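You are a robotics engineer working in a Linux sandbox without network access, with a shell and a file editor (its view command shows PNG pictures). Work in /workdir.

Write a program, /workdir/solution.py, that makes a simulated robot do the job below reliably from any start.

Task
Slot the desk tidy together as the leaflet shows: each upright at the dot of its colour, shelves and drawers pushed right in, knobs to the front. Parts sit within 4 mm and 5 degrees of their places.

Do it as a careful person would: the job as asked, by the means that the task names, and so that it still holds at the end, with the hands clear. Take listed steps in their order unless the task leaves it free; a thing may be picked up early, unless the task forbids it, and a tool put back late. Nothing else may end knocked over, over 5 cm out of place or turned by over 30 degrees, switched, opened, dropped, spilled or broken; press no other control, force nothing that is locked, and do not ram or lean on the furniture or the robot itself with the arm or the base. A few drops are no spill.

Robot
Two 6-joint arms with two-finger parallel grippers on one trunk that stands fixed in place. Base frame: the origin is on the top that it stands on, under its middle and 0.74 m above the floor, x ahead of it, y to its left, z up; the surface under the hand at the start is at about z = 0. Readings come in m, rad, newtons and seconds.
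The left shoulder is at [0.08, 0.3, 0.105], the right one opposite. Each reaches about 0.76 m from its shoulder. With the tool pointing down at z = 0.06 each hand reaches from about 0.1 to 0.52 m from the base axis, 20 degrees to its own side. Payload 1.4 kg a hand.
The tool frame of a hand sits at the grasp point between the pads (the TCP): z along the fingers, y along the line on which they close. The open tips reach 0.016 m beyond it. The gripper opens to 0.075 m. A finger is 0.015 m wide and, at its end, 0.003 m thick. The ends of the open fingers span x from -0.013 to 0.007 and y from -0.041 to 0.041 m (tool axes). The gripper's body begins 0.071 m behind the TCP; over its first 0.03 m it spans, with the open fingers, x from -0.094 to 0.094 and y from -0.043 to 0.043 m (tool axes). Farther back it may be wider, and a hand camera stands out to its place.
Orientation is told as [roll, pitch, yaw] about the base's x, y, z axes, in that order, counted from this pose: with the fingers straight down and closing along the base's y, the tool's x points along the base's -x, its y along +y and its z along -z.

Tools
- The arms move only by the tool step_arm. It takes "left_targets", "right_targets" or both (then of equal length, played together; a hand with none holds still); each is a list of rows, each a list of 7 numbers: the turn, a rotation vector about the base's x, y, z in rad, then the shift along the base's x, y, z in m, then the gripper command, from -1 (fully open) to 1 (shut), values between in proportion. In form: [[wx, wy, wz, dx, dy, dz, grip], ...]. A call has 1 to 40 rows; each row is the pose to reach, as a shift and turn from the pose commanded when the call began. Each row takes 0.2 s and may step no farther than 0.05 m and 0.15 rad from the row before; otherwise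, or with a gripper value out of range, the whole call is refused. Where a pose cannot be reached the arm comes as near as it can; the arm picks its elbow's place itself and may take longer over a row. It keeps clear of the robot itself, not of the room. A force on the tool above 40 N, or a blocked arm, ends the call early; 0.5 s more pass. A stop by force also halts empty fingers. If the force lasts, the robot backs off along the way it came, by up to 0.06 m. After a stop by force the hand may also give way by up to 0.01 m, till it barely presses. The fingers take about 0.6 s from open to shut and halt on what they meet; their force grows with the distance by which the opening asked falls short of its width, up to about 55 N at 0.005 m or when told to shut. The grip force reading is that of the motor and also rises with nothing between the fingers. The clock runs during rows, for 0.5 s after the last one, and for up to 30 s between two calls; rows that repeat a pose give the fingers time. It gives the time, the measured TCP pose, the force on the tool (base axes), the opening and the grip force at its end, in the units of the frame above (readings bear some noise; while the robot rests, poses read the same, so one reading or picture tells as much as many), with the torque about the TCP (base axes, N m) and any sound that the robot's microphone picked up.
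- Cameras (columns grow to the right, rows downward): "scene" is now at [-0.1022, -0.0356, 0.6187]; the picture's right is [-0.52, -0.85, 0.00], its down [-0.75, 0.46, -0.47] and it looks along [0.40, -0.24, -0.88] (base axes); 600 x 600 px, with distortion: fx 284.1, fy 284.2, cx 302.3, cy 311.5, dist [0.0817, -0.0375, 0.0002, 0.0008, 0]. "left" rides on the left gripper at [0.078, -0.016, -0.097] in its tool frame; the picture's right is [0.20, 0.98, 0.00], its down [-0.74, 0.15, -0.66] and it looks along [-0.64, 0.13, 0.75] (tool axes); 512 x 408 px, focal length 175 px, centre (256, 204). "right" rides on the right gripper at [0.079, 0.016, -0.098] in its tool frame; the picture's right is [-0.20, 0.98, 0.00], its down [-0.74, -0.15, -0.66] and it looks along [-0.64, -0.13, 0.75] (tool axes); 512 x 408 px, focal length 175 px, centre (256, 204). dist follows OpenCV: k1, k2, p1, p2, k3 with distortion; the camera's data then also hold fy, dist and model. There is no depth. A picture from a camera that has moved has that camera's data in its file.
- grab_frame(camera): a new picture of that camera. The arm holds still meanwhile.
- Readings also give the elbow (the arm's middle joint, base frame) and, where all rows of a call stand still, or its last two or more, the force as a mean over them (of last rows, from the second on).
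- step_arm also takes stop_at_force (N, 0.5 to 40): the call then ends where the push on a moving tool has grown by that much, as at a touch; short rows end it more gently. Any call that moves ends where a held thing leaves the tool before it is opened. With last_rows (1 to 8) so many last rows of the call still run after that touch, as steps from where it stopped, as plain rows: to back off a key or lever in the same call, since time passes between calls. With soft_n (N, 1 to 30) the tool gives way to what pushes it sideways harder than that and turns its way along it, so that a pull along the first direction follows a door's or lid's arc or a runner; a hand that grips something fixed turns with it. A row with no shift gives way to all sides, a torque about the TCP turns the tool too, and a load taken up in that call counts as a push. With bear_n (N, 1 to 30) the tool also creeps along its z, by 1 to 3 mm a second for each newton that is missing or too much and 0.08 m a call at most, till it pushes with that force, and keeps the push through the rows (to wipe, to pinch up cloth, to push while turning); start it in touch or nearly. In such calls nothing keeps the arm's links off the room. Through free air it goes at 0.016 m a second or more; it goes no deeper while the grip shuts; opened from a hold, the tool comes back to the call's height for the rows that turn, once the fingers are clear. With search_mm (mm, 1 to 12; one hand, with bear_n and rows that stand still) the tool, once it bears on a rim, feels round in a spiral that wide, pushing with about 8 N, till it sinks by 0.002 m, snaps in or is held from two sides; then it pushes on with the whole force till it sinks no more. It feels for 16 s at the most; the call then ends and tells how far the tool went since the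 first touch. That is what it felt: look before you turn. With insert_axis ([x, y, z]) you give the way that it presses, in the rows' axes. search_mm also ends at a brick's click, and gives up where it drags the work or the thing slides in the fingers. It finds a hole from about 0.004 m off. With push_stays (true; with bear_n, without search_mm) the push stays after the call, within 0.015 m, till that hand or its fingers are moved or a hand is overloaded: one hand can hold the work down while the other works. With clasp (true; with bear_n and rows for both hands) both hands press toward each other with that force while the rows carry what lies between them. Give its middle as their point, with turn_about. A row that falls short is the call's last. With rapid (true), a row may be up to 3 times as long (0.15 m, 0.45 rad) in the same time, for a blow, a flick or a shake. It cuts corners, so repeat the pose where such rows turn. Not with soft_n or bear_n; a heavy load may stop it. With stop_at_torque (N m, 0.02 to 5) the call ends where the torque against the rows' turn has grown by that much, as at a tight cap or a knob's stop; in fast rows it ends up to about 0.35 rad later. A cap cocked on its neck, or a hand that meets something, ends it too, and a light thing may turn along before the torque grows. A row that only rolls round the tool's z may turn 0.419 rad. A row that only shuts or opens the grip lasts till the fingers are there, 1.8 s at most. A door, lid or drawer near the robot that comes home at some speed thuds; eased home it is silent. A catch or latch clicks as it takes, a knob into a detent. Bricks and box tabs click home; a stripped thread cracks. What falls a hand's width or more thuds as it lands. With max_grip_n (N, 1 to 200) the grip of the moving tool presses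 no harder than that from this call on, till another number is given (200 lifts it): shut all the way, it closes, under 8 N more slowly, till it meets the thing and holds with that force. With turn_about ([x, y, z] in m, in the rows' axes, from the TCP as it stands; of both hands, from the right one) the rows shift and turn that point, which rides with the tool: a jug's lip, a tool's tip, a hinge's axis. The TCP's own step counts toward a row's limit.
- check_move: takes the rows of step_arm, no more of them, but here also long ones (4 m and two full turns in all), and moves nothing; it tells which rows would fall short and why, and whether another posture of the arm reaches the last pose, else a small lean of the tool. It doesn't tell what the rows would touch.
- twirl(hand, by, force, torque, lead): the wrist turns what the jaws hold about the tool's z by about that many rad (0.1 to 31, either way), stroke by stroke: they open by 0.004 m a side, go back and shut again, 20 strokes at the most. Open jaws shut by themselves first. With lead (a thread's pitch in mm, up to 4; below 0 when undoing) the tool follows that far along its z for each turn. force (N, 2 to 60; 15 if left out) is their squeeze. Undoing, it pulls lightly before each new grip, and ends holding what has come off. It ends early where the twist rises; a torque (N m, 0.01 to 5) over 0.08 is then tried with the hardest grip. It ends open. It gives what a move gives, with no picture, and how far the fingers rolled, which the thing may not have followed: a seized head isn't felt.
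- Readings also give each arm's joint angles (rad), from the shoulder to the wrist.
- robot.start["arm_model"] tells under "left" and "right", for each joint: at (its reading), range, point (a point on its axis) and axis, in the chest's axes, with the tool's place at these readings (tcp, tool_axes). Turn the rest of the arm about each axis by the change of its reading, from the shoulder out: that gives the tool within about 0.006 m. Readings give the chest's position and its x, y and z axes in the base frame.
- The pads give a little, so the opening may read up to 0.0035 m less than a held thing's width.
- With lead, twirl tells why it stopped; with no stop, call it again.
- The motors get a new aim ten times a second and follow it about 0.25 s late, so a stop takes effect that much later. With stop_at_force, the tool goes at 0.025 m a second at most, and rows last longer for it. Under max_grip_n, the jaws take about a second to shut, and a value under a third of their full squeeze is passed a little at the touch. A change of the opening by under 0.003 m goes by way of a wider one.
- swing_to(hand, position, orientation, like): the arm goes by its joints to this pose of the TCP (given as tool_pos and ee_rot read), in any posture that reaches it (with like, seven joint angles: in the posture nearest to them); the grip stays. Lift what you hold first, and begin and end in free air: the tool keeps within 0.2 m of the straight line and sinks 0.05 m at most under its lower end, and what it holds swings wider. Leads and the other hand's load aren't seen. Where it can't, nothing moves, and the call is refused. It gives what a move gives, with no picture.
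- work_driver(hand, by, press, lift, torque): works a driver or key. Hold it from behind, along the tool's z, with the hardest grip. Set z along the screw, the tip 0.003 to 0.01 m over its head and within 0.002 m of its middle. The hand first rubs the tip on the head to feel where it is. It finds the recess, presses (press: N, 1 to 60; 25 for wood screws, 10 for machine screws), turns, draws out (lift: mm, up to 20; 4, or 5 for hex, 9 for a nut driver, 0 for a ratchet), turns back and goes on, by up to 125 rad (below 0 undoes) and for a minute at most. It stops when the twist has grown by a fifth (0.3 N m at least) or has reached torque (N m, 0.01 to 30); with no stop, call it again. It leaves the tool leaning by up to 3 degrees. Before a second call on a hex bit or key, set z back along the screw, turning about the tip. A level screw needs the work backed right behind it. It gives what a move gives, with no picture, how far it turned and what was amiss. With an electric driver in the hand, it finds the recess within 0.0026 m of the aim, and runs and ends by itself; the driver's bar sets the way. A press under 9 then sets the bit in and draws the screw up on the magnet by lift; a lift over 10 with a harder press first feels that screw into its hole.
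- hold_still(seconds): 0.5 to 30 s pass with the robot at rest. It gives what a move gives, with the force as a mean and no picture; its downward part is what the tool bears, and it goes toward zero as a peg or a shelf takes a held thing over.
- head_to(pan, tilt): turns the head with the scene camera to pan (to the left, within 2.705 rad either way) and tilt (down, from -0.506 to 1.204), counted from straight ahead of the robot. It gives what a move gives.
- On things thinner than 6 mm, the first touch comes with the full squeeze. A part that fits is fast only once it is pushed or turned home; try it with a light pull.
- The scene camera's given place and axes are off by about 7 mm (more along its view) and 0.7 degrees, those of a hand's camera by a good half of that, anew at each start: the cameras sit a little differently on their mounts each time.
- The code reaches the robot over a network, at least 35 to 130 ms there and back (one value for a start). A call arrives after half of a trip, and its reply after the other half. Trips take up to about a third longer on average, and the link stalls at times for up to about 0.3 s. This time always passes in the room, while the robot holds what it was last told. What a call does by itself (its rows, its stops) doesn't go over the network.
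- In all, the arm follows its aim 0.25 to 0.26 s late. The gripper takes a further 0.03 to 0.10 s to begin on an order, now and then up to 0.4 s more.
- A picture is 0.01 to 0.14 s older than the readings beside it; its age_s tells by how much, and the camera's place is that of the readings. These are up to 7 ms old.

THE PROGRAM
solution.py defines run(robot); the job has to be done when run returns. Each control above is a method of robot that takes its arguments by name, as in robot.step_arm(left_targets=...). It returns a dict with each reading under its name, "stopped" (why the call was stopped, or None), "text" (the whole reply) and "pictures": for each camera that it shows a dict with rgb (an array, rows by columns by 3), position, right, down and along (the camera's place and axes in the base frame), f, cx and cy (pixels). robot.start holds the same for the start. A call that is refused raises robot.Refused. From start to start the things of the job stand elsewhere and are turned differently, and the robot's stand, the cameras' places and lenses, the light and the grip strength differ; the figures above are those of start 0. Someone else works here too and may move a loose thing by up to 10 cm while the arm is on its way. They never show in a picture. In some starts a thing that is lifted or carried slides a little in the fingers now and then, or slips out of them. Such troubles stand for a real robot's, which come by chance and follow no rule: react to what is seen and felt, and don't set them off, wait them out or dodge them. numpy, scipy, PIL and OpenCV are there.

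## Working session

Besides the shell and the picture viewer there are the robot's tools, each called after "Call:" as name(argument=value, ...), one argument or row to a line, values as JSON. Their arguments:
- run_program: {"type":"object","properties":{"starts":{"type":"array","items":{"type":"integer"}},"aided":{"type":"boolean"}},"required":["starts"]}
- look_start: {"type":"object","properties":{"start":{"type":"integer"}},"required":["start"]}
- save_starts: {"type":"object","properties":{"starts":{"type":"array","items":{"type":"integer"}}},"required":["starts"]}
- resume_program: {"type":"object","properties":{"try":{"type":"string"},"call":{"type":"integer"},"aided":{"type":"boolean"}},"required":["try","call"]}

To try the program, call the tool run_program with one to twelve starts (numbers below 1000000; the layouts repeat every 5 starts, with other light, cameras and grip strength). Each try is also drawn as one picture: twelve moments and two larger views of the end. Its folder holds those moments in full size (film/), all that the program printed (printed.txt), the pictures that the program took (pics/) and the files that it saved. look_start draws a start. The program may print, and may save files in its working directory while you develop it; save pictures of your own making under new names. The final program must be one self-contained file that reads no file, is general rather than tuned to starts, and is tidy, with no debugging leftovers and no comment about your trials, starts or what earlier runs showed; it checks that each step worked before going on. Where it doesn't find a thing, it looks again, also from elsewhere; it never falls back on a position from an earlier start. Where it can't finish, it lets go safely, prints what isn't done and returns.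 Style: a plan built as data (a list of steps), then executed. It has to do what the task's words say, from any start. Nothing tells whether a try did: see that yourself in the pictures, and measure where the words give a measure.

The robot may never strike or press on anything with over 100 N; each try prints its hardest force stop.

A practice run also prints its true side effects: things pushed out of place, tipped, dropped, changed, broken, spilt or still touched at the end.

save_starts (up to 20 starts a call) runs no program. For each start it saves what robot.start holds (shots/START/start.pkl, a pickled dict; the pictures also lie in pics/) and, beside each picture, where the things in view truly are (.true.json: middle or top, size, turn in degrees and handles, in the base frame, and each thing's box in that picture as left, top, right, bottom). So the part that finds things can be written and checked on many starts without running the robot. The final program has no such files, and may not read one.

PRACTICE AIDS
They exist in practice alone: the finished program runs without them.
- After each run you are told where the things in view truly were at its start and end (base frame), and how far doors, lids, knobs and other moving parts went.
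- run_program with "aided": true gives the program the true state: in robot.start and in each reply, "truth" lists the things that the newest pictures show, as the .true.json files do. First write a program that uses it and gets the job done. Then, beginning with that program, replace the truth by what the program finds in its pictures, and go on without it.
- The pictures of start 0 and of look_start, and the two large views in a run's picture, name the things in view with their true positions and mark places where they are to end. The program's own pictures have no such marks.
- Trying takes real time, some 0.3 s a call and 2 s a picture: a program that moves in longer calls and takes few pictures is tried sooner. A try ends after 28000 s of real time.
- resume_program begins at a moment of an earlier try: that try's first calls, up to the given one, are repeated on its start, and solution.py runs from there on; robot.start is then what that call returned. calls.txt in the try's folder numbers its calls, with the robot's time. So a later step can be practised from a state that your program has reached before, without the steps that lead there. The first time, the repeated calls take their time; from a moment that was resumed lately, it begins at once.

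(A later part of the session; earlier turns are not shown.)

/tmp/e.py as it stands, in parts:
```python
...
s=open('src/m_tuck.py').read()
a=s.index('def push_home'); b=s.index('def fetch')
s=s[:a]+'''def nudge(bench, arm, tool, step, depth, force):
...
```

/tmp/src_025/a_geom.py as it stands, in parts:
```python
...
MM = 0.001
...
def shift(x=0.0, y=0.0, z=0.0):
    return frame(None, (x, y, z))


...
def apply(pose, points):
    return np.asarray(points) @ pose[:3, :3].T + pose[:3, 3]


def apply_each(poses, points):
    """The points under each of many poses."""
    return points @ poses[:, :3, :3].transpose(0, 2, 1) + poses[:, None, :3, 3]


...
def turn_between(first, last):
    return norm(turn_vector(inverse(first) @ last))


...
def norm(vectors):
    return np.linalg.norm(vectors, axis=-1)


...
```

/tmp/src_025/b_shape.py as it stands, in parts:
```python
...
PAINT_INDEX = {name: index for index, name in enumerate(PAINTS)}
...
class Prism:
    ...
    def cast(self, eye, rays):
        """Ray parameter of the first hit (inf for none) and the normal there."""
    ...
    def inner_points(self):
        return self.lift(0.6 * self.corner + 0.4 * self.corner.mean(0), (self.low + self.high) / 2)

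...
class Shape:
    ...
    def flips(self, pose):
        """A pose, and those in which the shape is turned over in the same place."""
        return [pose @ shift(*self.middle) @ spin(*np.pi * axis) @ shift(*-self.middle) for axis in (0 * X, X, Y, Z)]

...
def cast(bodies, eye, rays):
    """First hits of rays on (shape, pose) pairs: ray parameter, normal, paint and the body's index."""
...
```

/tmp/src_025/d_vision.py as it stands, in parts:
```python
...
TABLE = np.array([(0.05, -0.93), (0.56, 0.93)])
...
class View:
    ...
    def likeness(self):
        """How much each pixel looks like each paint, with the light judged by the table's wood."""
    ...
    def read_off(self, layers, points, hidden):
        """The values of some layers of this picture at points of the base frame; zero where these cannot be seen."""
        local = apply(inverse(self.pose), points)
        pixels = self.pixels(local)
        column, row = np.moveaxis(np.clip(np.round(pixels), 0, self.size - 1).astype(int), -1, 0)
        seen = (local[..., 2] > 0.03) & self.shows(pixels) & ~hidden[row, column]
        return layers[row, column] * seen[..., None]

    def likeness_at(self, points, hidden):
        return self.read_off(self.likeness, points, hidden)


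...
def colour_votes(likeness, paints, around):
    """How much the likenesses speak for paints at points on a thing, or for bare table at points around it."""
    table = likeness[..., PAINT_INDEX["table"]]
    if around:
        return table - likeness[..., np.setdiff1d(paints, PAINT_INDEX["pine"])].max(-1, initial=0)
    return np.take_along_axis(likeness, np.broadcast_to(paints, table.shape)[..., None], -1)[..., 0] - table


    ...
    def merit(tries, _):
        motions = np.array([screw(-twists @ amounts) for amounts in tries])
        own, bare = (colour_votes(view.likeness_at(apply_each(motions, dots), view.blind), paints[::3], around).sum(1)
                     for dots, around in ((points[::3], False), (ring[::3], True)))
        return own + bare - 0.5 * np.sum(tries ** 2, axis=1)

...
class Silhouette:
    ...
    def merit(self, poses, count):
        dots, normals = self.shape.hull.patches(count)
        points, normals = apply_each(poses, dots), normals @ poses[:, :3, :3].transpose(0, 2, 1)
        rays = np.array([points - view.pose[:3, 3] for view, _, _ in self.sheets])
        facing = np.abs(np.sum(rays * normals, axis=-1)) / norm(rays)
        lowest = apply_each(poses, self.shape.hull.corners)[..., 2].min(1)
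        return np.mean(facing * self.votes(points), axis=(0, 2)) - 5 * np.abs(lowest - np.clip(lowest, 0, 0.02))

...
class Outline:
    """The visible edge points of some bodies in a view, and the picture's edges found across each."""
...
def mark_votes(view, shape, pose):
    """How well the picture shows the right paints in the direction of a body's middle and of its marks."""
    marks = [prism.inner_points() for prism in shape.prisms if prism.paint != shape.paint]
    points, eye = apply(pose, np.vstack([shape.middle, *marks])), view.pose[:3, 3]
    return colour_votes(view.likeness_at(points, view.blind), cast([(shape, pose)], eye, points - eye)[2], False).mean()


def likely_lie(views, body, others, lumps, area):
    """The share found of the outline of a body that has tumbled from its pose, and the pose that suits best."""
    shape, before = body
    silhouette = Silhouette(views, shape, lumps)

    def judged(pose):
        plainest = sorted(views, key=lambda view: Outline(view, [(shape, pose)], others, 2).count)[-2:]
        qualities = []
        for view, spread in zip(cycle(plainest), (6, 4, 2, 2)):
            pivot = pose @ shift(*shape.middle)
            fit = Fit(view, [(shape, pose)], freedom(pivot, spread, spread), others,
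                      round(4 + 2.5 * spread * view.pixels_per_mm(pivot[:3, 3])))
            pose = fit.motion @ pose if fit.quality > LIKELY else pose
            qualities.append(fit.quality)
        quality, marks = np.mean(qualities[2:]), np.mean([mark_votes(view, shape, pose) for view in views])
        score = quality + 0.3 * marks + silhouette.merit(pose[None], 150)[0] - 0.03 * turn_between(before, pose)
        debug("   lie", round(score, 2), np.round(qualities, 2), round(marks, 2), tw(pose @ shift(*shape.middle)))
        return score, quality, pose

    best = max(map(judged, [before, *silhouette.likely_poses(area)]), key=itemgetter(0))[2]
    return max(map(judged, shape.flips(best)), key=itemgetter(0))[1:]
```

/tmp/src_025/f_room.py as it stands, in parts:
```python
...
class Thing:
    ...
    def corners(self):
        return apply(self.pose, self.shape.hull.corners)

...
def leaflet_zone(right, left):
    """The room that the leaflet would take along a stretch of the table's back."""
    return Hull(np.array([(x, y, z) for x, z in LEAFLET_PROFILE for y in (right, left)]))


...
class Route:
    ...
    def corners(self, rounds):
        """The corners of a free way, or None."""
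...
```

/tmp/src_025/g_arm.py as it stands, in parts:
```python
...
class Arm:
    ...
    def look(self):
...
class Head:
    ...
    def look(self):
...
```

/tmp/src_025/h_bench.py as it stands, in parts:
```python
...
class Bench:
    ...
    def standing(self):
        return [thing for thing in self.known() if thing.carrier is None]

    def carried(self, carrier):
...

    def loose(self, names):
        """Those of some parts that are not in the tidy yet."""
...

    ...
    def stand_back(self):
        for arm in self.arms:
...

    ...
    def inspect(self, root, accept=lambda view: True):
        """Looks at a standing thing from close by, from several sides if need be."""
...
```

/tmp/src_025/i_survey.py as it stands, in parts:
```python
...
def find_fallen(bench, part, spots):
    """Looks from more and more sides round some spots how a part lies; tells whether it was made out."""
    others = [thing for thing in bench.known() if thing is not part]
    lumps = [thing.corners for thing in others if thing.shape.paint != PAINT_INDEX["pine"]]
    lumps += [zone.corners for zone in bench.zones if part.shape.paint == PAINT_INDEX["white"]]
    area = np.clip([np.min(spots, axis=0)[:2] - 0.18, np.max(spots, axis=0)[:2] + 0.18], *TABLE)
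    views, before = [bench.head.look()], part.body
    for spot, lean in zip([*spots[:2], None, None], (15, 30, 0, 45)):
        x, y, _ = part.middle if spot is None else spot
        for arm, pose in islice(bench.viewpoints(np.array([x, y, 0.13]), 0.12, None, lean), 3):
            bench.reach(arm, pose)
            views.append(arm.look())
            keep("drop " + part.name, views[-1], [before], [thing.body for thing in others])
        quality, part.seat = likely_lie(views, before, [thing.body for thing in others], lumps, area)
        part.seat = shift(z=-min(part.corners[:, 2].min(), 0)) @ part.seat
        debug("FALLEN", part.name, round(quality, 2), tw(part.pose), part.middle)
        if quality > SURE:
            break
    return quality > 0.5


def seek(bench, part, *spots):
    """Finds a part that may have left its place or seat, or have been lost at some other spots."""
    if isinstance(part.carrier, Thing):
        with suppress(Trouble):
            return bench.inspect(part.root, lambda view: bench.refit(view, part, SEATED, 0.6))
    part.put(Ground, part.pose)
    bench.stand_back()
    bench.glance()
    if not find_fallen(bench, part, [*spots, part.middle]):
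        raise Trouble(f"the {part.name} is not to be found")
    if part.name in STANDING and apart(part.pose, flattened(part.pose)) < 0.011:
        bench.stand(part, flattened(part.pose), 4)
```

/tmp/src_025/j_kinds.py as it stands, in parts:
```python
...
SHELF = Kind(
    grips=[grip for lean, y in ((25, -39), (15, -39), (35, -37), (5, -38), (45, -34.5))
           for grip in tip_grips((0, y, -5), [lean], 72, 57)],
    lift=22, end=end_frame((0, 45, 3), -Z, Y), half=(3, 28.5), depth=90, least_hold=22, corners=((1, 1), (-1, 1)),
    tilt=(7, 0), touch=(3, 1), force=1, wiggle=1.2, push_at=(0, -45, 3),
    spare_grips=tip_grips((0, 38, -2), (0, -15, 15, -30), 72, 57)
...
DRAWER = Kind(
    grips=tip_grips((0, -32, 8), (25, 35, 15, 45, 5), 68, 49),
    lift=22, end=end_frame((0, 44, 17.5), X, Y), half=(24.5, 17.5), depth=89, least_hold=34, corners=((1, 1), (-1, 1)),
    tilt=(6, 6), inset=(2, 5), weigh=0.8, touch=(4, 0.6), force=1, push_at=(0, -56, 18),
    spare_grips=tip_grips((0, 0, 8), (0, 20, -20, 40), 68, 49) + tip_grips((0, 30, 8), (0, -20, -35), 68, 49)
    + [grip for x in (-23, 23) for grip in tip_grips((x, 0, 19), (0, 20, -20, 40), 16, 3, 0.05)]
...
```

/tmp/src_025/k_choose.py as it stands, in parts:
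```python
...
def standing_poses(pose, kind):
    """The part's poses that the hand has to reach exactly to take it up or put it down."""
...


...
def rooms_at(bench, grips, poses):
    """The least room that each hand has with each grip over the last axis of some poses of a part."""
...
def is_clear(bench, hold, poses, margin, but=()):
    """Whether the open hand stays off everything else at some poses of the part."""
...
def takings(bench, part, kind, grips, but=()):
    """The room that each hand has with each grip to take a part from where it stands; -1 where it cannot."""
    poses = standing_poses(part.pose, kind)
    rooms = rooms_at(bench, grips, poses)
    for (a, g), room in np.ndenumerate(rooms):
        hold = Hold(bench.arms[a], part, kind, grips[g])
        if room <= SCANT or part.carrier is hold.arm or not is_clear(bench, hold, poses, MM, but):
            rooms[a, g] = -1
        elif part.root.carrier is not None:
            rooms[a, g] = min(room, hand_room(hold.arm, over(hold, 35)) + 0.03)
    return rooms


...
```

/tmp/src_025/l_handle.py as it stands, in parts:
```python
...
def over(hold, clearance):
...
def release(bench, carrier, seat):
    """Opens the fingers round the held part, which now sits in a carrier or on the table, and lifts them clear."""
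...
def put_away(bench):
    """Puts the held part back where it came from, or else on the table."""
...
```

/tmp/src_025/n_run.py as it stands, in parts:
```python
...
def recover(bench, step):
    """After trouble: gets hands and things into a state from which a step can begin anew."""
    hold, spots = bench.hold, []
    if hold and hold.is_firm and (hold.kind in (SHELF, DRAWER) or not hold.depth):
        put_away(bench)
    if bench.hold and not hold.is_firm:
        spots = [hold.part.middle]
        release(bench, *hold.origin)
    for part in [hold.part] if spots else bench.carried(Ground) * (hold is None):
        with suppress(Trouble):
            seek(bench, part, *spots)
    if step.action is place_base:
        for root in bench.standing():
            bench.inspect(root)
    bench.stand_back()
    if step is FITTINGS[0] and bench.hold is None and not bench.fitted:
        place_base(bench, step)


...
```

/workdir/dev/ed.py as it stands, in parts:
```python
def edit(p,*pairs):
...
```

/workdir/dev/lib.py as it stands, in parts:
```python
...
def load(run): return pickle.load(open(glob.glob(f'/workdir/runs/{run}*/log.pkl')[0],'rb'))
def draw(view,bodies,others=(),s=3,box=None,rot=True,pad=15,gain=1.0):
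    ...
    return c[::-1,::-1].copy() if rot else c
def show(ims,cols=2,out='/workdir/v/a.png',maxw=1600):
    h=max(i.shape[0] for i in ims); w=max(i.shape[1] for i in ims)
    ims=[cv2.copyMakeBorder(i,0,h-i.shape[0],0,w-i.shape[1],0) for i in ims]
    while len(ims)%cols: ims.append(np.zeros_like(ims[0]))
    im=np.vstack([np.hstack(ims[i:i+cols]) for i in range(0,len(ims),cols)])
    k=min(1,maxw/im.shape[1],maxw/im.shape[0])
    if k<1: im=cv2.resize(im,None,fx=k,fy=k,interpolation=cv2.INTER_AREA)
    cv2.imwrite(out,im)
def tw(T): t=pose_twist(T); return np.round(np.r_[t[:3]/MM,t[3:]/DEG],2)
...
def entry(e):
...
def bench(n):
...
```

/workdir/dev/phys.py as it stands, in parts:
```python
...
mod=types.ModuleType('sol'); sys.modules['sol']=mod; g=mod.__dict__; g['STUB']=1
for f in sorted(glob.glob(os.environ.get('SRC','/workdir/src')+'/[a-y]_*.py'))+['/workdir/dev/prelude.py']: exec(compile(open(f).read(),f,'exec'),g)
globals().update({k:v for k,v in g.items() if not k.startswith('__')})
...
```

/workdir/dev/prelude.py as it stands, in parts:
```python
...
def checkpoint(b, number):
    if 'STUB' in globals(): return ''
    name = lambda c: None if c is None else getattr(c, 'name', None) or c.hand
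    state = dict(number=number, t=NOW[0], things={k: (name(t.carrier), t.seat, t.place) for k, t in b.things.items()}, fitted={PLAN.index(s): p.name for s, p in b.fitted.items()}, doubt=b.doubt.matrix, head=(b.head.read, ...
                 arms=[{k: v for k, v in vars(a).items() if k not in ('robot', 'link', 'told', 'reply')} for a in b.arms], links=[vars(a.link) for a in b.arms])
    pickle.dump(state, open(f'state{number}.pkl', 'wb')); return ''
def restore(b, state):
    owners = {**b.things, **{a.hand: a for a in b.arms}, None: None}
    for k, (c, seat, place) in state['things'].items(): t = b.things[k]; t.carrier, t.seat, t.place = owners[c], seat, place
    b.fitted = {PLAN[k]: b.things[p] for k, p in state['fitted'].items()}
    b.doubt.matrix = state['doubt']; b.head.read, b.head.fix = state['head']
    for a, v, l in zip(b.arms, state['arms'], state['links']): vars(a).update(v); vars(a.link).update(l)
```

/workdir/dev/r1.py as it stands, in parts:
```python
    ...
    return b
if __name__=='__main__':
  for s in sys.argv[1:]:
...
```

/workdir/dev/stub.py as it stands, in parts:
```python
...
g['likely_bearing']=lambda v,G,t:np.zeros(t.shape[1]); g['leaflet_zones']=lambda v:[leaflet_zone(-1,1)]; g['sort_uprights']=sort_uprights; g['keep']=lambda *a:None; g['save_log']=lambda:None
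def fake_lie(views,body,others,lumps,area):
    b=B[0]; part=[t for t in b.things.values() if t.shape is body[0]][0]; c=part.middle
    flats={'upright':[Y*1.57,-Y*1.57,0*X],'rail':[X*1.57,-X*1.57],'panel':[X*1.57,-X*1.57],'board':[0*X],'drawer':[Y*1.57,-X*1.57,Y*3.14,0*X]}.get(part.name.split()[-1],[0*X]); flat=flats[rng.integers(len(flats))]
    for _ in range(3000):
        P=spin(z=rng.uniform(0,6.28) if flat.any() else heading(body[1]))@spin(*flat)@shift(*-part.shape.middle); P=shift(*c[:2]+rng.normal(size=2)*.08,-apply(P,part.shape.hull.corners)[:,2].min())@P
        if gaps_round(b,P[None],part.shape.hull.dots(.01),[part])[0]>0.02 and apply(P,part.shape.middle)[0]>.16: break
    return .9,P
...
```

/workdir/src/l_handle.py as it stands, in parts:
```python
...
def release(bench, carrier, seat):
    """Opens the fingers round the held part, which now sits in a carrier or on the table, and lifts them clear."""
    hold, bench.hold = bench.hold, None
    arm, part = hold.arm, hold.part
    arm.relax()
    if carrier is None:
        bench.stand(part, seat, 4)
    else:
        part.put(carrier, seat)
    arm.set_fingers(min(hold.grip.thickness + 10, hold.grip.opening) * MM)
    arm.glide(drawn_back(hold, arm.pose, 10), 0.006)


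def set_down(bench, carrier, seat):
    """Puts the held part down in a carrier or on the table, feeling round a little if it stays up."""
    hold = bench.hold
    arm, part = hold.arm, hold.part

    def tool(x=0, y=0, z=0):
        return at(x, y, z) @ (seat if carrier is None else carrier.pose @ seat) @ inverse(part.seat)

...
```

```bash
cd /workdir; ls runs/025_start7/film | tail -3; cd dev; cat > d2.py <<'EOF'
from lib import *
import lib, os
def rounds(L):
    """groups of (tag, entries) for consecutive 'drop' pictures"""
    out=[]
    for e in L:
        if not e['tag'].startswith('drop'): continue
        if out and out[-1][-1]['tag']==e['tag'] and np.allclose(out[-1][-1]['bodies'][0][1],e['bodies'][0][1]): out[-1].append(e)
        else: out.append([e])
    return out
if __name__=='__main__':
  ims=[]
  for run in sys.argv[1:]:
    run,*only=run.split('@')
    for G in rounds(load(run)):
        if only and only[0] not in G[0]['tag']: continue
        E=[entry(e) for e in G]; views=[e[0] for e in E]; shape,pose=E[0][1][0]; others=[o for o in E[0][2] if o[1][2,3]>-0.1]
        t=time.time(); c=apply(pose,shape.middle)[:2]
        lib.debug=print if len(only)>1 else lambda *a:None
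        lumps=[apply(p,s.hull.corners) for s,p in others if s.paint!=PAINT_INDEX["pine"]]+[leaflet_zone(y,y+.1).corners for y in np.arange(-1,1,.1) if shape.paint==0]
        q,p=likely_lie(views,(shape,pose),others,lumps,np.clip(c+[[-0.25],[0.25]],*TABLE))
        print(run,G[0]['tag'],round(G[0]['t']),len(G),round(time.time()-t,1),'s',round(q,2),tw(p@shift(*shape.middle)),'low',round(apply(p,shape.hull.corners)[:,2].min()/MM,1))
        v=max(views,key=lambda v:Outline(v,[(shape,p)],others,2).count)
        im=draw(v,[(shape,p)],others,s=3,rot=False,pad=45); kk=380/max(im.shape[:2]); im=cv2.resize(im,None,fx=kk,fy=kk,interpolation=cv2.INTER_AREA); cv2.putText(im,run[2:3]+run[9:]+G[0]['tag'][4:]+' %.2f'%q,(5,15),0,.5,(0,255,255)); ims.append(im)
  show(ims,4,maxw=1600,out=os.environ.get('OUT','/workdir/v/a.png'))
EOF
python3 d2.py 025_start7 025_start9 025_start8 025_start0 025_start4; grep -h FALLEN ../runs/025_start[79804]/debug.txt | cut -c1-150
```

```text
09_865s.png
10_926s.png
11_987s.png
025_start7 drop panda rail 585 3 9.0 s 0.81 [433.41 305.34  52.24  -0.46  -0.08  91.83] low 18.4
025_start7 drop lemon panel 762 12 15.1 s 0.46 [499.83 151.37  39.47  81.12 -43.05  51.38] low 6.2
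025_start7 drop lemon panel 874 9 11.6 s 0.56 [499.39 153.05  45.44  18.83  22.3   93.48] low 10.3
025_start7 drop lemon panel 935 9 12.4 s 0.47 [500.21 152.98  45.82  18.94  22.48  93.53] low 10.7
025_start9 drop panda rail 728 12 17.5 s 0.65 [460.13 258.52  46.77   6.23  -5.88 100.37] low -0.8
025_start9 drop lemon panel 1090 3 5.5 s 0.83 [415.08 382.83  21.36 -75.43  59.2  -58.43] low 17.9
025_start9 drop lemon panel 1114 3 5.0 s 0.86 [416.59 383.88  22.46 -75.48  59.   -58.69] low 19.3
025_start9 drop lemon panel 1140 3 5.1 s 0.86 [416.82 384.08  22.57 -75.45  58.84 -58.7 ] low 19.5
025_start8 drop panda rail 591 12 14.4 s 0.13 [432.54 658.05 114.93  53.93 -39.49 150.95] low 19.3
025_start8 drop panda rail 700 18 23.3 s 0.1 [473.32 597.53 130.4   81.98   0.7  143.26] low 18.9
025_start8 drop panda rail 847 9 11.0 s 0.24 [393.13 628.9  115.79 135.06  -3.64  80.76] low 19.6
025_start0 drop base 174 3 10.2 s 0.98 [ 251.96 -220.2    20.42 -130.24  118.56    6.18] low -0.3
025_start0 drop base 242 3 12.1 s 0.96 [ 249.55 -220.4    20.1  -130.65  119.08    7.03] low -1.2
025_start0 drop base 309 3 14.2 s 0.96 [ 249.16 -219.9    20.29 -130.72  119.04    7.13] low -1.1
025_start4 drop panda rail 627 3 7.9 s 0.83 [441.37 236.82  45.53   6.5   -4.85 102.59] low -1.2
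025_start4 drop lemon panel 833 3 5.0 s 0.97 [327.56 359.22  17.12  93.75 -69.78 -51.46] low -0.2
025_start4 drop shelf 1 1054 3 5.6 s 0.92 [271.38 455.03  18.77   5.38  -0.83 -95.04] low 11.4
 182.5 FALLEN base 0.98 [ 252.03 -221.15   30.64 -130.24  118.56    6.17] [ 0.25 -0.22  0.02]
 249.6 FALLEN base 0.95 [ 249.77 -221.33   31.25 -130.65  119.07    7.04] [ 0.25 -0.22  0.02]
 316.7 FALLEN base 0.95 [ 249.41 -220.83   31.34 -130.72  119.05    7.13] [ 0.25 -0.22  0.02]
 635.1 FALLEN panda rail 0.85 [440.32 240.78  13.64   6.49  -4.84 102.58] [0.44 0.24 0.05]
 839.1 FALLEN lemon panel 0.94 [361.   367.64  30.59  91.3  -71.92 -49.45] [0.33 0.36 0.02]
1060.5 FALLEN shelf 1 0.94 [271.67 455.34  15.29   6.23  -0.72 -95.16] [0.27 0.46 0.02]
 592.7 FALLEN panda rail 0.82 [433.6  305.22  18.94  -0.46  -0.09  91.83] [0.43 0.31 0.05]
 770.7 FALLEN lemon panel 0.48 [470.47 198.05  27.08  30.23 -67.92  99.36] [0.46 0.17 0.04]
 785.2 FALLEN lemon panel 0.36 [478.55 151.44  14.21  -0.51  30.49  72.13] [0.49 0.16 0.05]
 806.7 FALLEN lemon panel 0.44 [489.61 152.17   2.17 -13.58 -10.95  95.09] [0.48 0.15 0.04]
 850.5 FALLEN lemon panel 0.46 [481.4  148.68  11.42  20.62  23.79  93.2 ] [0.5  0.15 0.04]
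 881.5 FALLEN lemon panel 0.45 [483.35 149.56  11.51  19.58  22.48  93.67] [0.5  0.15 0.04]
 896.7 FALLEN lemon panel 0.56 [483.88 151.2   11.72  18.85  21.52  93.86] [0.5  0.15 0.05]
 912.8 FALLEN lemon panel 0.56 [481.67 150.9   15.81  17.97  21.48  93.53] [0.5  0.15 0.05]
 942.0 FALLEN lemon panel 0.47 [480.66 149.68  17.59  17.1   20.95  93.46] [0.5  0.15 0.05]
 959.3 FALLEN lemon panel 0.36 [507.54 186.92  30.54  80.18 -42.34  43.94] [0.51 0.15 0.03]
 974.3 FALLEN lemon panel 0.36 [481.73 150.79  18.04  16.62  20.05  93.87] [0.5  0.15 0.05]
 597.2 FALLEN panda rail 0.52 [ 418.75  152.01  122.83 -142.54   40.82   49.91] [0.4  0.17 0.1 ]
 614.1 FALLEN panda rail 0.24 [468.97 123.56 111.4  -64.29  81.05  75.72] [0.47 0.16 0.11]
 634.6 FALLEN panda rail 0.14 [555.74 388.24 119.75  49.71 -69.01  92.77] [0.56 0.36 0.13]
 657.1 FALLEN panda rail 0.11 [546.33 348.07 109.77  70.48  -9.52 120.83] [0.57 0.33 0.13]
 706.6 FALLEN panda rail 0.25 [454.78 261.76 129.1   63.21 -65.02  80.45] [0.46 0.23 0.13]
 722.9 FALLEN panda rail 0.06 [589.87 412.09 117.46  67.63 -26.08  97.97] [0.61 0.39 0.13]
 741.6 FALLEN panda rail 0.11 [546.33 348.07 109.77  70.48  -9.52 120.83] [0.57 0.33 0.13]
 769.6 FALLEN panda rail 0.2 [444.17 259.32 123.87  55.79 -69.61  72.22] [0.44 0.23 0.13]
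 789.2 FALLEN panda rail 0.09 [565.66 395.97 116.87  75.45 -22.59  85.83] [0.58 0.37 0.13]
 805.5 FALLEN panda rail 0.15 [588.55 400.11 113.35  41.89 -45.07  65.58] [0.58 0.37 0.13]
 852.8 FALLEN panda rail 0.2 [489.04 272.12  40.56  27.69 -10.98  36.57] [0.49 0.26 0.07]
 867.3 FALLEN panda rail 0.11 [588.55 400.11 113.35  41.89 -45.07  65.58] [0.58 0.37 0.13]
 883.0 FALLEN panda rail 0.11 [588.55 400.11 113.35  41.89 -45.07  65.58] [0.58 0.37 0.13]
 735.9 FALLEN panda rail 0.41 [457.22 259.22  15.28  20.08  11.43  99.93] [0.47 0.26 0.05]
 754.0 FALLEN panda rail 0.7 [458.07 263.95  14.86   6.55  -5.83 100.38] [0.46 0.26 0.05]
 771.8 FALLEN panda rail 0.68 [458.13 263.92  14.83   6.55  -5.8  100.37] [0.46 0.26 0.05]
 790.5 FALLEN panda rail 0.69 [459.61 262.85  14.5    6.22  -5.89 100.36] [0.46 0.26 0.05]
1096.1 FALLEN lemon panel 0.87 [380.49 375.04  22.66 -75.39  58.88 -58.3 ] [0.42 0.38 0.02]
1120.8 FALLEN lemon panel 0.89 [380.67 374.91  22.65 -75.53  59.02 -58.72] [0.42 0.38 0.02]
1146.4 FALLEN lemon panel 0.89 [380.95 375.07  22.59 -75.47  58.82 -58.82] [0.42 0.38 0.02]
```

View /workdir/v/a.png

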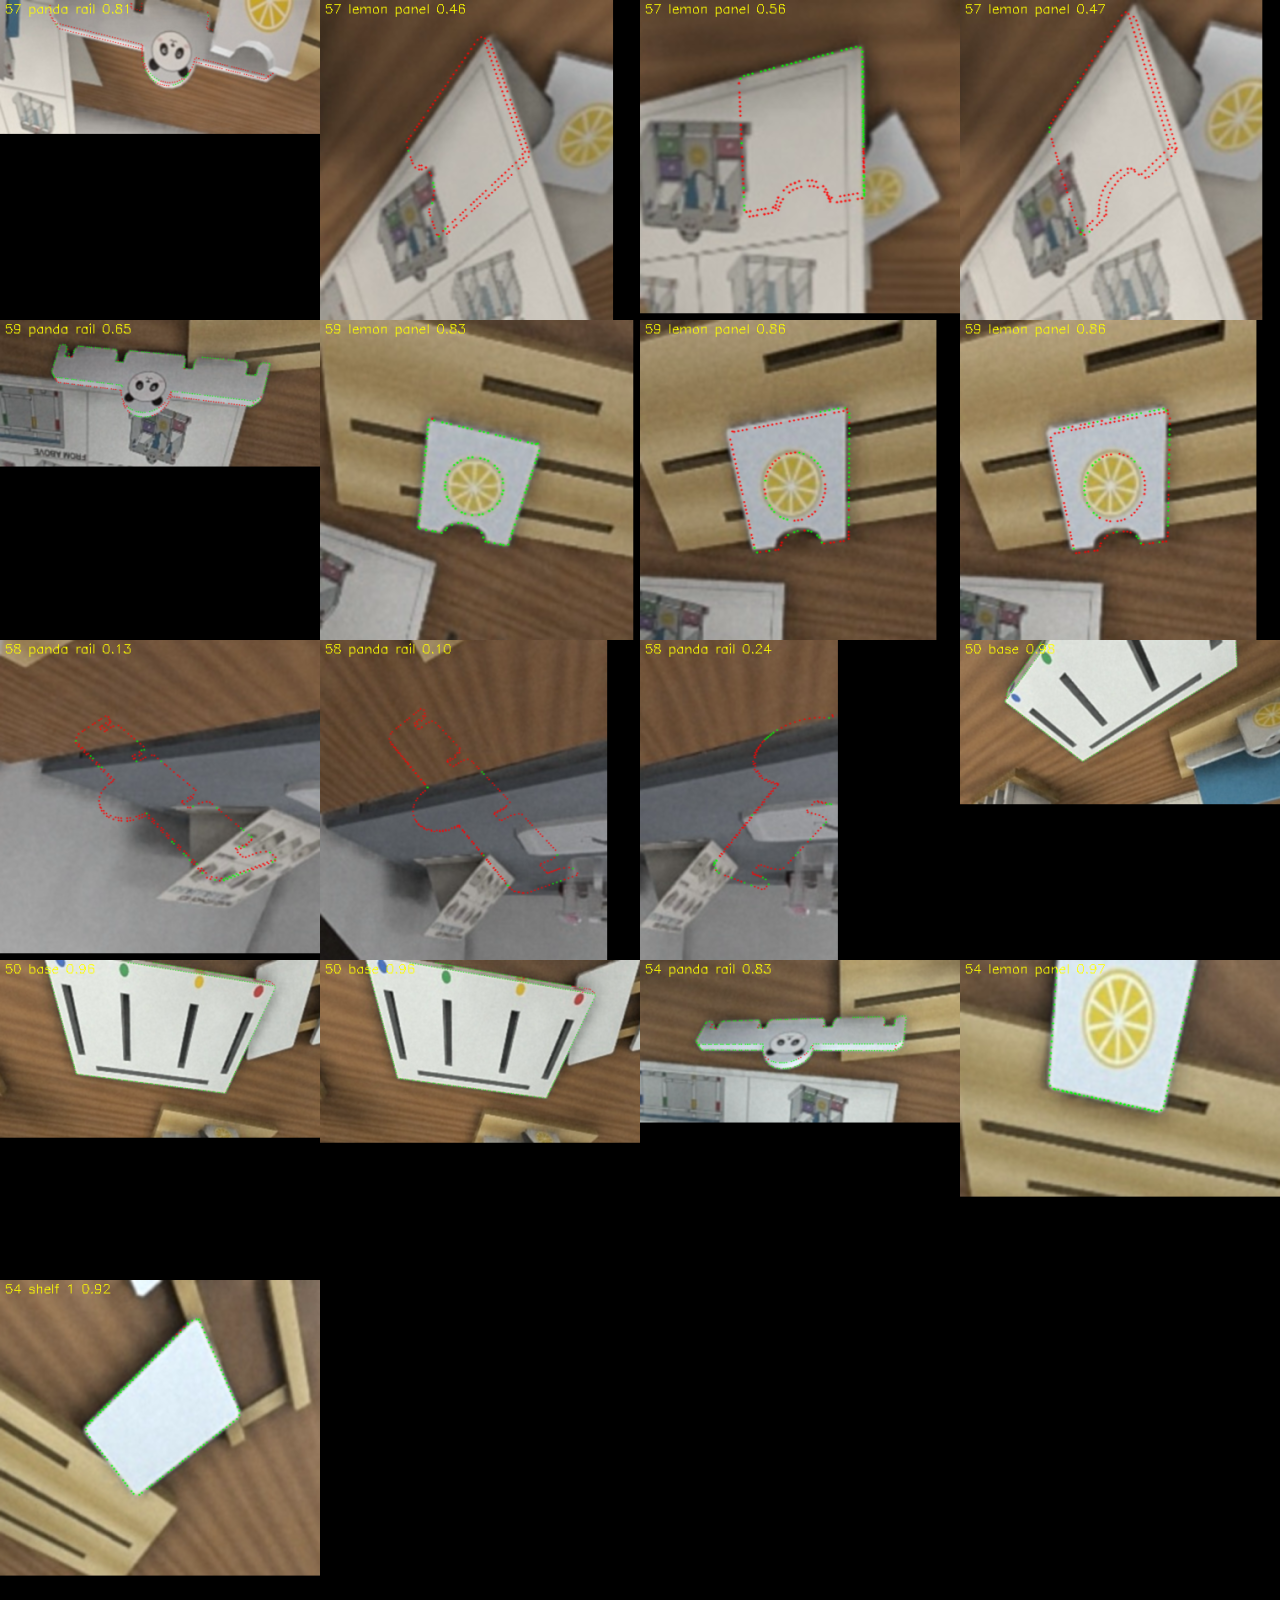

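```bash
cd /workdir; grep -vE "settle|offsets|learn|zones|candidate|   lie|find |travel" runs/025_start3/debug.txt | awk '/STEP 14/,0' | cut -c1-170 | grep -vE "  refit|bearing" | awk '!/  held/ || n++<6' | head -60
```

```text
1933.8 STEP 14 push in the purple drawer 
1933.8 hold push in the purple drawer purple drawer right 0 56
1949.6 gripped purple drawer [ 0.39 -0.68 -0.51  0.14  0.33  0.1 ] 0.0483
1952.5   held purple drawer 0.78 187 [ 1.01  0.09  0.61  0.08  0.84 -0.94]
1952.5   held purple drawer 0.79 186 [ 0.94  0.12  0.87  0.06  1.24 -1.  ]
1955.9 DROP 0.14 [322.71 -49.79  69.11 -53.44 143.26  14.69]
1959.7 TROUBLE dropped
2010.7 FALLEN purple drawer 0.93 [350.99 -33.22   2.1   -1.06  -0.8  -49.7 ] [ 0.35 -0.04  0.02]
2022.2 hold push in the purple drawer purple drawer right 0 56
2038.3 gripped purple drawer [ 1.24 -0.26 -0.57 -0.03  0.14  0.28] 0.0483
2041.1   held purple drawer 0.78 189 [ 0.25  0.2   0.11  0.37  0.83 -0.54]
2041.1   held purple drawer 0.79 189 [ 0.21  0.2   0.17  0.39  0.96 -0.54]
2043.3   held purple drawer 0.73 188 [ 0.14  0.25  0.38  0.29  1.03 -0.53]
2043.3   held purple drawer 0.72 189 [ 0.54  0.1  -0.18  0.34  0.17 -0.29]
2043.3 == tuck purple drawer 0 [1 1 1]
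2049.7   > hover    [-1.29 -4.89 -6.4   5.92  5.96  0.26] F [ 0.4  1.1 -2.5] seen 
2051.5   > touch    [-2.38 -6.78  5.33  6.09  6.13  0.24] F [-0.1  0.7 -3.5] seen 
2055.1   > slide    [ 1.64 -4.84 10.45  7.02  5.89  0.28] F [-1.8 -2.   0.5] seen 
2057.2   > untilt   [ 0.54 -9.61 22.8   7.37  2.08 -0.31] F [-0.5  2.2 -4.3] seen 
2059.6   > work in  [ -0.77 -16.34  39.48   1.75   0.62   0.12] F [-0.1  2.  -3.9] seen 
2059.6   > check    [  0.54 -17.05  39.14   1.34   0.53   0.17] F [-0.2  2.  -3.9] seen 
2065.3 == tuck purple drawer 1 [-1  1  1]
2073.7   > hover    [-1.53 -3.63 -5.48  5.76  6.09  0.09] F [-1.2  2.1 -3. ] seen 
2075.6   > touch    [-1.61 -4.62  2.93  5.93  6.08 -0.02] F [-0.7  1.  -4.4] seen 
2079.2   > slide    [ 3.86 -3.86  7.    7.04  5.59  0.46] F [-0.8 -0.5 -0.5] seen 
2081.2   > untilt   [ 2.7  -9.9  17.82  7.9   1.84 -0.12] F [ 0.1  0.9 -4. ] seen 
2083.6   > work in  [  1.42 -16.24  30.12   2.     0.4   -0.16] F [ 0.7  1.4 -3.4] seen 
2083.6   > check    [  1.67 -17.3   30.35   2.8   -0.04  -0.39] F [ 0.6  1.4 -3.4] seen 
2088.9 == tuck purple drawer 2 [1 1 1]
2096.3   > hover    [-1.56 -6.33 -5.61  6.11  5.79 -0.1 ] F [-0.  -0.9  0.5] seen 
2098.1   > touch    [-1.5  -5.03  2.36  5.82  5.76 -0.13] F [-0.   2.2 -2.9] seen 
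2101.7   > slide    [ 2.68 -2.03  7.39  6.65  5.94  0.37] F [-1.1 -1.1  0.1] seen 
2103.7   > untilt   [ 1.78 -5.65 16.16  7.17  1.95 -0.13] F [ 0.2  3.  -2.7] seen 
2106.1   > work in  [  0.49 -10.77  28.13   1.78   0.7    0.03] F [-0.5  1.6 -4.8] seen 
2106.1   > check    [  0.53 -11.36  28.     1.54   0.72   0.12] F [-0.5  1.6 -4.8] seen 
2111.0 == tuck purple drawer 3 [-1  1  1]
2118.7   > hover    [-1.48 -3.36 -6.38  6.    6.    0.02] F [ 0.3 -0.2  2.5] seen 
2120.5   > touch    [-2.56 -5.94  3.97  6.23  6.06  0.01] F [ 0.6  2.6 -3.3] seen 
2124.1   > slide    [ 3.15 -6.16 10.84  7.45  5.87  0.3 ] F [-2.1  1.1 -1.1] seen 
2126.1   > untilt   [  1.69 -11.83  21.98   7.98   1.93  -0.46] F [ 0.6  2.6 -4.6] seen 
2128.5   > work in  [  0.84 -18.9   37.39   2.08   0.56  -0.17] F [-0.7  2.  -4.2] seen 
2128.5 locate base 0.2 [310.85 177.43  -1.58   1.41  -0.55 -38.02]
2128.5   > check    [  1.67 -18.61  38.64   1.92  -0.2   -0.14] F [-0.7  1.9 -4.2] seen 
2136.7 == tuck purple drawer 4 [1 1 1]
2144.3   > hover    [-2.08 -3.76 -5.24  6.02  5.89 -0.08] F [-1.2 -0.4  3.2] seen 
2146.1   > touch    [-1.76 -2.97  2.56  6.02  5.89 -0.08] F [-0.6  1.9 -3.6] seen 
2149.8   > slide    [ 1.26 -4.48  9.3   7.3   6.29  0.17] F [-1.5 -1.3  0.1] seen 
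2151.8   > untilt   [ 0.   -8.86 18.85  7.59  2.03 -0.23] F [-0.   1.7 -3.4] seen 
2154.2   > work in  [ -0.56 -13.73  31.5    1.74   0.76  -0.17] F [-0.1  3.3 -3.4] seen 
2154.2   > check    [  0.66 -15.51  31.41   2.37   0.76   0.2 ] F [-0.2  3.3 -3.4] seen 
2159.3 == tuck purple drawer 5 [-1  1  1]
2166.8   > hover    [-1.06 -4.09 -7.6   5.84  5.88 -0.11] F [-0.1  1.6 -3.4] seen 
2168.6   > touch    [-2.52 -7.08  5.09  6.19  6.14 -0.01] F [-0.4  1.7 -3.8] seen 
2172.2   > slide    [ 3.14 -5.98 10.05  7.2   5.73  0.52] F [-1.  -1.5 -0.3] seen 
2174.2   > untilt   [  2.34 -11.94  21.45   7.87   2.1    0.11] F [-0.3  1.5 -3.2] seen 
2176.6   > work in  [  1.07 -19.25  37.79   2.13   0.71   0.18] F [ 0.   1.7 -3.9] seen 
2176.6   > check    [  1.18 -20.9   38.07   2.68   0.33   0.3 ] F [ 0.   1.7 -3.9] seen 
2182.3 == tuck purple drawer 6 [1 1 1]
2189.8   > hover    [-2.22 -4.79 -6.06  6.3   6.11  0.01] F [-1.  -0.7  3. ] seen 
2191.6   > touch    [-1.83 -5.95  4.16  6.18  5.99  0.03] F [ 0.6  2.  -3.4] seen 
```

```bash
cd /workdir/dev; cat > p_tmp.py <<'EOF'
from ed import edit
edit('dev/prelude.py',("None if c is None else getattr(c, 'name', None) or c.hand","None if c is None else 'Ground' if c is Ground else getattr(c, 'name', None) or c.hand"),
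 ("for a in b.arms}, None: None}","for a in b.arms}, None: None, 'Ground': Ground}"))
edit('src/d_vision.py',
('''    """How well the picture shows the right paints in the direction of a body's middle and of its marks."""
    marks = [prism.inner_points() for prism in shape.prisms if prism.paint != shape.paint]
    points, eye = apply(pose, np.vstack([shape.middle, *marks])), view.pose[:3, 3]
    return colour_votes(view.likeness_at(points, view.blind), cast([(shape, pose)], eye, points - eye)[2], False).mean()
''','''    """How well the picture bears out where a body has marks, and where it would have them if turned over."""
    marks = np.vstack([shape.middle, *(prism.inner_points() for prism in shape.prisms if prism.paint != shape.paint)])
    points, eye = apply_each(np.array(shape.flips(pose)), marks).reshape(-1, 3), view.pose[:3, 3]
    plain = cast([(shape, pose)], eye, points - eye)[2] == shape.paint
    return np.mean((2 * plain - 1) * view.read_off(view.likeness[..., [shape.paint]] - 0.4, points, view.blind)[:, 0])
'''),
("score = quality + 0.3 * marks +","score = quality + marks +"))
edit('src/i_survey.py',
("""    area = np.clip([np.min(spots, axis=0)[:2] - 0.18, np.max(spots, axis=0)[:2] + 0.18], *TABLE)
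    views, before = [bench.head.look()], part.body
    for spot, lean in zip([*spots[:2], None, None], (15, 30, 0, 45)):
        x, y, _ = part.middle if spot is None else spot
""","""    views, before, quality = [bench.head.look()], part.body, 0
    for spot, lean, margin in zip(cycle(spots), (15, 30, 0, 45), (0.18, 0.18, 0.3, 0.3)):
        x, y, _ = part.middle if quality > 0.5 else spot
"""),
("""        quality, part.seat = likely_lie(views, before, [thing.body for thing in others], lumps, area)
        part.seat = shift(z=-min(part.corners[:, 2].min(), 0)) @ part.seat
""","""        area = np.clip([np.min(spots, axis=0)[:2] - margin, np.max(spots, axis=0)[:2] + margin], *TABLE)
        quality, pose = likely_lie(views, before, [thing.body for thing in others], lumps, area)
        part.seat = pose if quality > 0.5 else before[1]
        part.seat = shift(z=-min(part.corners[:, 2].min(), 0)) @ part.seat
"""),
("""    if isinstance(part.carrier, Thing):
        with suppress""","""    if isinstance(part.carrier, Thing) and all(norm((spot - part.middle)[:2]) < 0.025 for spot in spots):
        with suppress"""))
edit('src/k_choose.py',
("""    poses = standing_poses(part.pose, kind)
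    rooms = rooms_at(bench, grips, poses)
""","""    poses, margin = standing_poses(part.pose, kind), -1.5 * MM if part.carrier is Ground else MM
    rooms = rooms_at(bench, grips, poses)
"""),("not is_clear(bench, hold, poses, MM, but):","not is_clear(bench, hold, poses, margin, but):"))
edit('src/n_run.py',
("""    hold, spots = bench.hold, []
    if hold and hold.is_firm and (hold.kind in (SHELF, DRAWER) or not hold.depth):
        put_away(bench)
    if bench.hold and not hold.is_firm:
        spots = [hold.part.middle]
        release(bench, *hold.origin)
    for part in [hold.part] if spots else bench.carried(Ground) * (hold is None):
        with suppress(Trouble):
            seek(bench, part, *spots)
    if step.action is place_base:
        for root in bench.standing():
            bench.inspect(root)
    bench.stand_back()
""","""    hold = bench.hold
    if hold and hold.is_firm and (hold.kind in (SHELF, DRAWER) or not hold.depth):
        put_away(bench)
    with suppress(Trouble):
        if bench.hold and not hold.is_firm:
            spot = hold.part.middle
            release(bench, *hold.origin)
            seek(bench, hold.part, spot)
        elif hold is None and step.action is place_base:
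            for thing in bench.carried(Ground):
                seek(bench, thing)
            for root in bench.standing():
                bench.inspect(root)
        elif hold is None and step not in bench.fitted:
            for part in bench.loose(step.parts):
                seek(bench, part)
    bench.stand_back()
"""))
EOF
python3 p_tmp.py; ls ../runs | grep -E "^02[345]" | tr '\n' ' '; python3 d2.py 025_start2@base@v 2>&1 | grep -E "lie|drop" | sort | uniq | cut -c1-130 | sort -k2 -r | head -12; (python3 d2.py 025_start0 025_start6 025_start3 025_start4 025_start9 > /tmp/d2a.txt 2>&1 &); OUT=/workdir/v/b.png python3 d2.py $(ls ../runs | grep -E "^024") > /tmp/d2b.txt 2>&1; cat /tmp/d2a.txt /tmp/d2b.txt | cut -c1-150
```

```text
023_start0 023_start2 023_start3 023_start4 023_start6 024_start0 024_start2 024_start3 024_start4 024_start6 025_start0 025_start2 025_start3 025_start4 025_start6 025_start7 025_start8 025_start9 025_start2 drop base 93 3 6.3 s 0.93 [253.39  92.06  10.39   0.59  -1.18 -84.61] low -1.6
025_start2 drop base 238 3 6.0 s 0.96 [ 249.88   90.31   10.92  132.78 -121.22    1.34] low -1.0
025_start2 drop base 165 3 6.1 s 0.97 [ 250.67   90.85   10.95  132.77 -121.18    1.  ] low -0.5
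   lie 1.74 [0.92 0.93 0.92 0.93] 0.36 [255.17  91.79  11.    -0.16  -0.59 -84.41]
   lie 1.71 [0.93 0.92 0.93 0.92] 0.35 [253.39  92.06  10.39   0.59  -1.18 -84.61]
   lie 1.71 [0.93 0.92 0.93 0.92] 0.35 [253.39  92.06  10.39   0.59  -1.17 -84.61]
   lie 1.71 [0.93 0.92 0.93 0.92] 0.35 [253.39  92.06  10.39   0.58  -1.17 -84.61]
   lie 1.7 [0.96 0.97 0.96 0.97] 0.29 [ 249.88   90.31   10.92  132.78 -121.22    1.34]
   lie 1.7 [0.96 0.97 0.96 0.97] 0.29 [ 249.88   90.31   10.92  132.78 -121.22    1.33]
   lie 1.7 [0.93 0.92 0.93 0.92] 0.35 [253.39  92.06  10.39   0.59  -1.18 -84.61]
   lie 1.69 [0.97 0.96 0.97 0.96] 0.28 [ 251.61   90.47   11.62  132.72 -120.73    0.47]
   lie 1.69 [0.97 0.96 0.97 0.96] 0.28 [ 251.61   90.46   11.62  132.72 -120.73    0.47]
025_start0 drop base 174 3 9.6 s 0.97 [ 250.71 -219.42   20.59    4.13    4.52  -84.45] low -0.2
025_start0 drop base 242 3 12.4 s 0.96 [ 249.54 -220.37   20.08    3.42    4.92  -84.63] low -1.1
025_start0 drop base 309 3 13.8 s 0.96 [ 249.16 -219.88   20.27    3.36    5.02  -84.59] low -1.0
025_start6 drop base 147 3 11.4 s 0.96 [299.75 111.56  12.32   0.64   0.53 -60.01] low 0.6
025_start6 drop base 245 3 11.5 s 0.97 [ 298.55  108.31   11.26 -155.69   90.14    0.52] low 0.5
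025_start6 drop base 342 3 12.3 s 0.96 [ 298.39  107.75   10.78 -155.7    90.3     0.48] low 0.1
025_start3 drop panda rail 570 3 6.5 s 0.9 [411.09 309.81  22.56  71.02 -65.94 -66.18] low 19.3
025_start3 drop lemon panel 876 3 4.4 s 0.81 [393.23 455.64  53.29 -67.92 -70.74 -67.69] low 18.0
025_start3 drop purple drawer 1979 3 7.9 s 0.9 [346.25 -36.66  19.76  -1.04  -0.7  -49.74] low 1.3
025_start4 drop panda rail 627 3 8.9 s 0.83 [441.37 236.82  45.53   6.5   -4.85 102.59] low -1.2
025_start4 drop lemon panel 833 3 5.2 s 0.81 [327.83 359.38  16.52 -74.18 -97.86  64.59] low -1.0
025_start4 drop shelf 1 1054 3 6.8 s 0.92 [271.38 455.03  18.77   5.38  -0.83 -95.04] low 11.4
025_start9 drop panda rail 728 12 16.1 s 0.67 [460.18 258.58  46.71   5.56   5.92 -79.38] low -0.8
025_start9 drop lemon panel 1090 3 5.2 s 0.83 [415.08 382.83  21.36 -75.43  59.2  -58.43] low 17.9
025_start9 drop lemon panel 1114 3 4.1 s 0.86 [416.59 383.88  22.46 -75.48  59.   -58.69] low 19.3
025_start9 drop lemon panel 1140 3 6.0 s 0.86 [416.82 384.08  22.57 -75.45  58.84 -58.7 ] low 19.5
024_start0 drop yellow upright 207 4 7.3 s 0.23 [ 492.52 -805.3    67.11   13.2    65.23 -122.89] low 1.1
024_start0 drop back board 254 4 7.7 s 0.46 [ 514.58 -184.2    36.78   72.78 -104.1   -61.12] low 1.2
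024_start0 drop purple drawer 348 4 8.5 s 0.82 [ 442.98 -700.29   16.9    -0.47   -0.87  -96.47] low -1.1
024_start0 drop shelf 3 389 4 7.5 s 0.96 [ 240.41 -102.63   16.12    2.02    1.07  -83.83] low 11.6
024_start0 drop green upright 430 4 14.1 s 0.52 [ 286.24 -414.91   95.8    -0.56   -0.32 -130.4 ] low 24.7
024_start3 drop yellow upright 134 4 11.1 s 0.76 [ 331.12 -131.9    18.58  -94.12  -52.56  -77.25] low 0.4
024_start3 drop back board 185 4 7.9 s 0.76 [468.4  373.1   38.43  39.27 -40.91 -86.74] low -1.7
024_start3 drop shelf 1 266 4 6.0 s 0.84 [291.56 432.21  13.17 -10.    10.31 -73.59] low -1.0
024_start3 drop red upright 318 4 9.7 s 0.71 [ 331.49 -130.     18.79  -93.8   -52.46  -77.22] low 0.8
024_start4 drop yellow upright 150 4 10.1 s 0.61 [ 295.98 -148.89    3.02  -58.49   76.67   58.54] low -2.6
024_start4 drop back board 198 4 8.6 s 0.74 [471.78 307.7   37.   -54.8   63.16 -70.6 ] low 11.9
024_start4 drop panda rail 242 4 8.7 s 0.46 [404.71 360.28  57.71   1.05  -0.07 -76.2 ] low 23.3
024_start4 drop shelf 1 291 4 5.7 s 0.77 [271.55 568.28   3.97   1.11   1.72 -87.5 ] low -0.2
024_start4 drop blue upright 334 4 9.9 s 0.64 [ 298.55 -145.47    6.19  -58.     75.36   59.43] low 0.6
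024_start6 drop yellow upright 158 4 12.5 s 0.2 [425.6  -68.6   20.45 -90.29  42.85  71.87] low 1.3
024_start6 drop back board 202 4 7.6 s 0.87 [525.03 361.02   3.02 -72.61  62.93 -63.62] low -0.7
024_start6 drop panda rail 249 4 4.9 s 0.87 [351.53 237.02  10.61 103.06 -30.31 -27.79] low -1.6
024_start6 drop purple drawer 292 4 5.0 s 0.9 [ 490.6  -292.3    18.46    0.72    0.17 -132.16] low 0.6
024_start6 drop shelf 1 335 4 3.5 s 0.2 [ 38.73 794.17  53.79  40.48  62.09 -87.37] low 16.3
024_start6 drop green upright 409 4 6.4 s 0.25 [417.73 -67.31  14.46 -51.28 -84.81 -51.68] low 4.2
```

```bash
cd /workdir/dev; cat > p_tmp.py <<'EOF'
from ed import edit
edit('src/d_vision.py',
('''    """How well the picture bears out where a body has marks, and where it would have them if turned over."""
    marks = np.vstack([shape.middle, *(prism.inner_points() for prism in shape.prisms if prism.paint != shape.paint)])
    points, eye = apply_each(np.array(shape.flips(pose)), marks).reshape(-1, 3), view.pose[:3, 3]
    plain = cast([(shape, pose)], eye, points - eye)[2] == shape.paint
    return np.mean((2 * plain - 1) * view.read_off(view.likeness[..., [shape.paint]] - 0.4, points, view.blind)[:, 0])
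''','''    """How well the picture shows the right paints in the direction of a body's middle and of its marks."""
    marks = [prism.inner_points() for prism in shape.prisms if prism.paint != shape.paint]
    points, eye = apply(pose, np.vstack([shape.middle, *marks])), view.pose[:3, 3]
    return colour_votes(view.likeness_at(points, view.blind), cast([(shape, pose)], eye, points - eye)[2], False).mean()
'''),
("score = quality + marks + silhouette.merit(pose[None], 150)[0] - 0.03 * turn_between(before, pose)","score = quality + 0.3 * marks + silhouette.merit(pose[None], 150)[0] - steadiness * turn_between(before, pose)"),
('''def likely_lie(views, body, others, lumps, area):
    """The share found of the outline of a body that has tumbled from its pose, and the pose that suits best."""
''','''def likely_lie(views, body, others, lumps, area, steadiness):
    """The share found of the outline of a body that has tumbled from its pose, and the pose that suits best.

    steadiness is how much each radian of turning counts against a pose.
    """
'''))
edit('src/i_survey.py',
("""        quality, pose = likely_lie(views, before, [thing.body for thing in others], lumps, area)
""","""        quality, pose = likely_lie(views, before, [thing.body for thing in others], lumps, area,
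                                   0.2 if part is bench.base else 0.03)
"""))
edit('dev/stub.py',("def fake_lie(views,body,others,lumps,area):","def fake_lie(views,body,others,lumps,area,steadiness):"))
edit('dev/d2.py',("*TABLE))","*TABLE),0.2 if 'base' in G[0]['tag'] else 0.03)"))
EOF
python3 p_tmp.py; python3 d2.py 025_start0 025_start6 025_start2 | cut -c1-150
```

```text
025_start0 drop base 174 3 6.6 s 0.97 [ 250.71 -219.42   20.59    4.13    4.52  -84.45] low -0.2
025_start0 drop base 242 3 7.0 s 0.96 [ 249.55 -220.4    20.1  -130.65  119.08    7.03] low -1.2
025_start0 drop base 309 3 7.1 s 0.96 [ 249.16 -219.9    20.29 -130.72  119.04    7.13] low -1.1
025_start6 drop base 147 3 6.1 s 0.96 [299.75 111.56  12.32   0.64   0.52 -60.01] low 0.6
025_start6 drop base 245 3 6.1 s 0.97 [ 298.55  108.31   11.26 -155.69   90.14    0.52] low 0.5
025_start6 drop base 342 3 6.0 s 0.96 [ 298.39  107.75   10.78 -155.7    90.3     0.48] low 0.1
025_start2 drop base 93 3 6.6 s 0.93 [253.39  92.06  10.39   0.59  -1.18 -84.61] low -1.6
025_start2 drop base 165 3 6.4 s 0.97 [ 250.66   90.85   10.96  132.77 -121.18    1.  ] low -0.5
025_start2 drop base 238 3 6.4 s 0.96 [ 249.88   90.31   10.92  132.78 -121.22    1.34] low -1.0
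```

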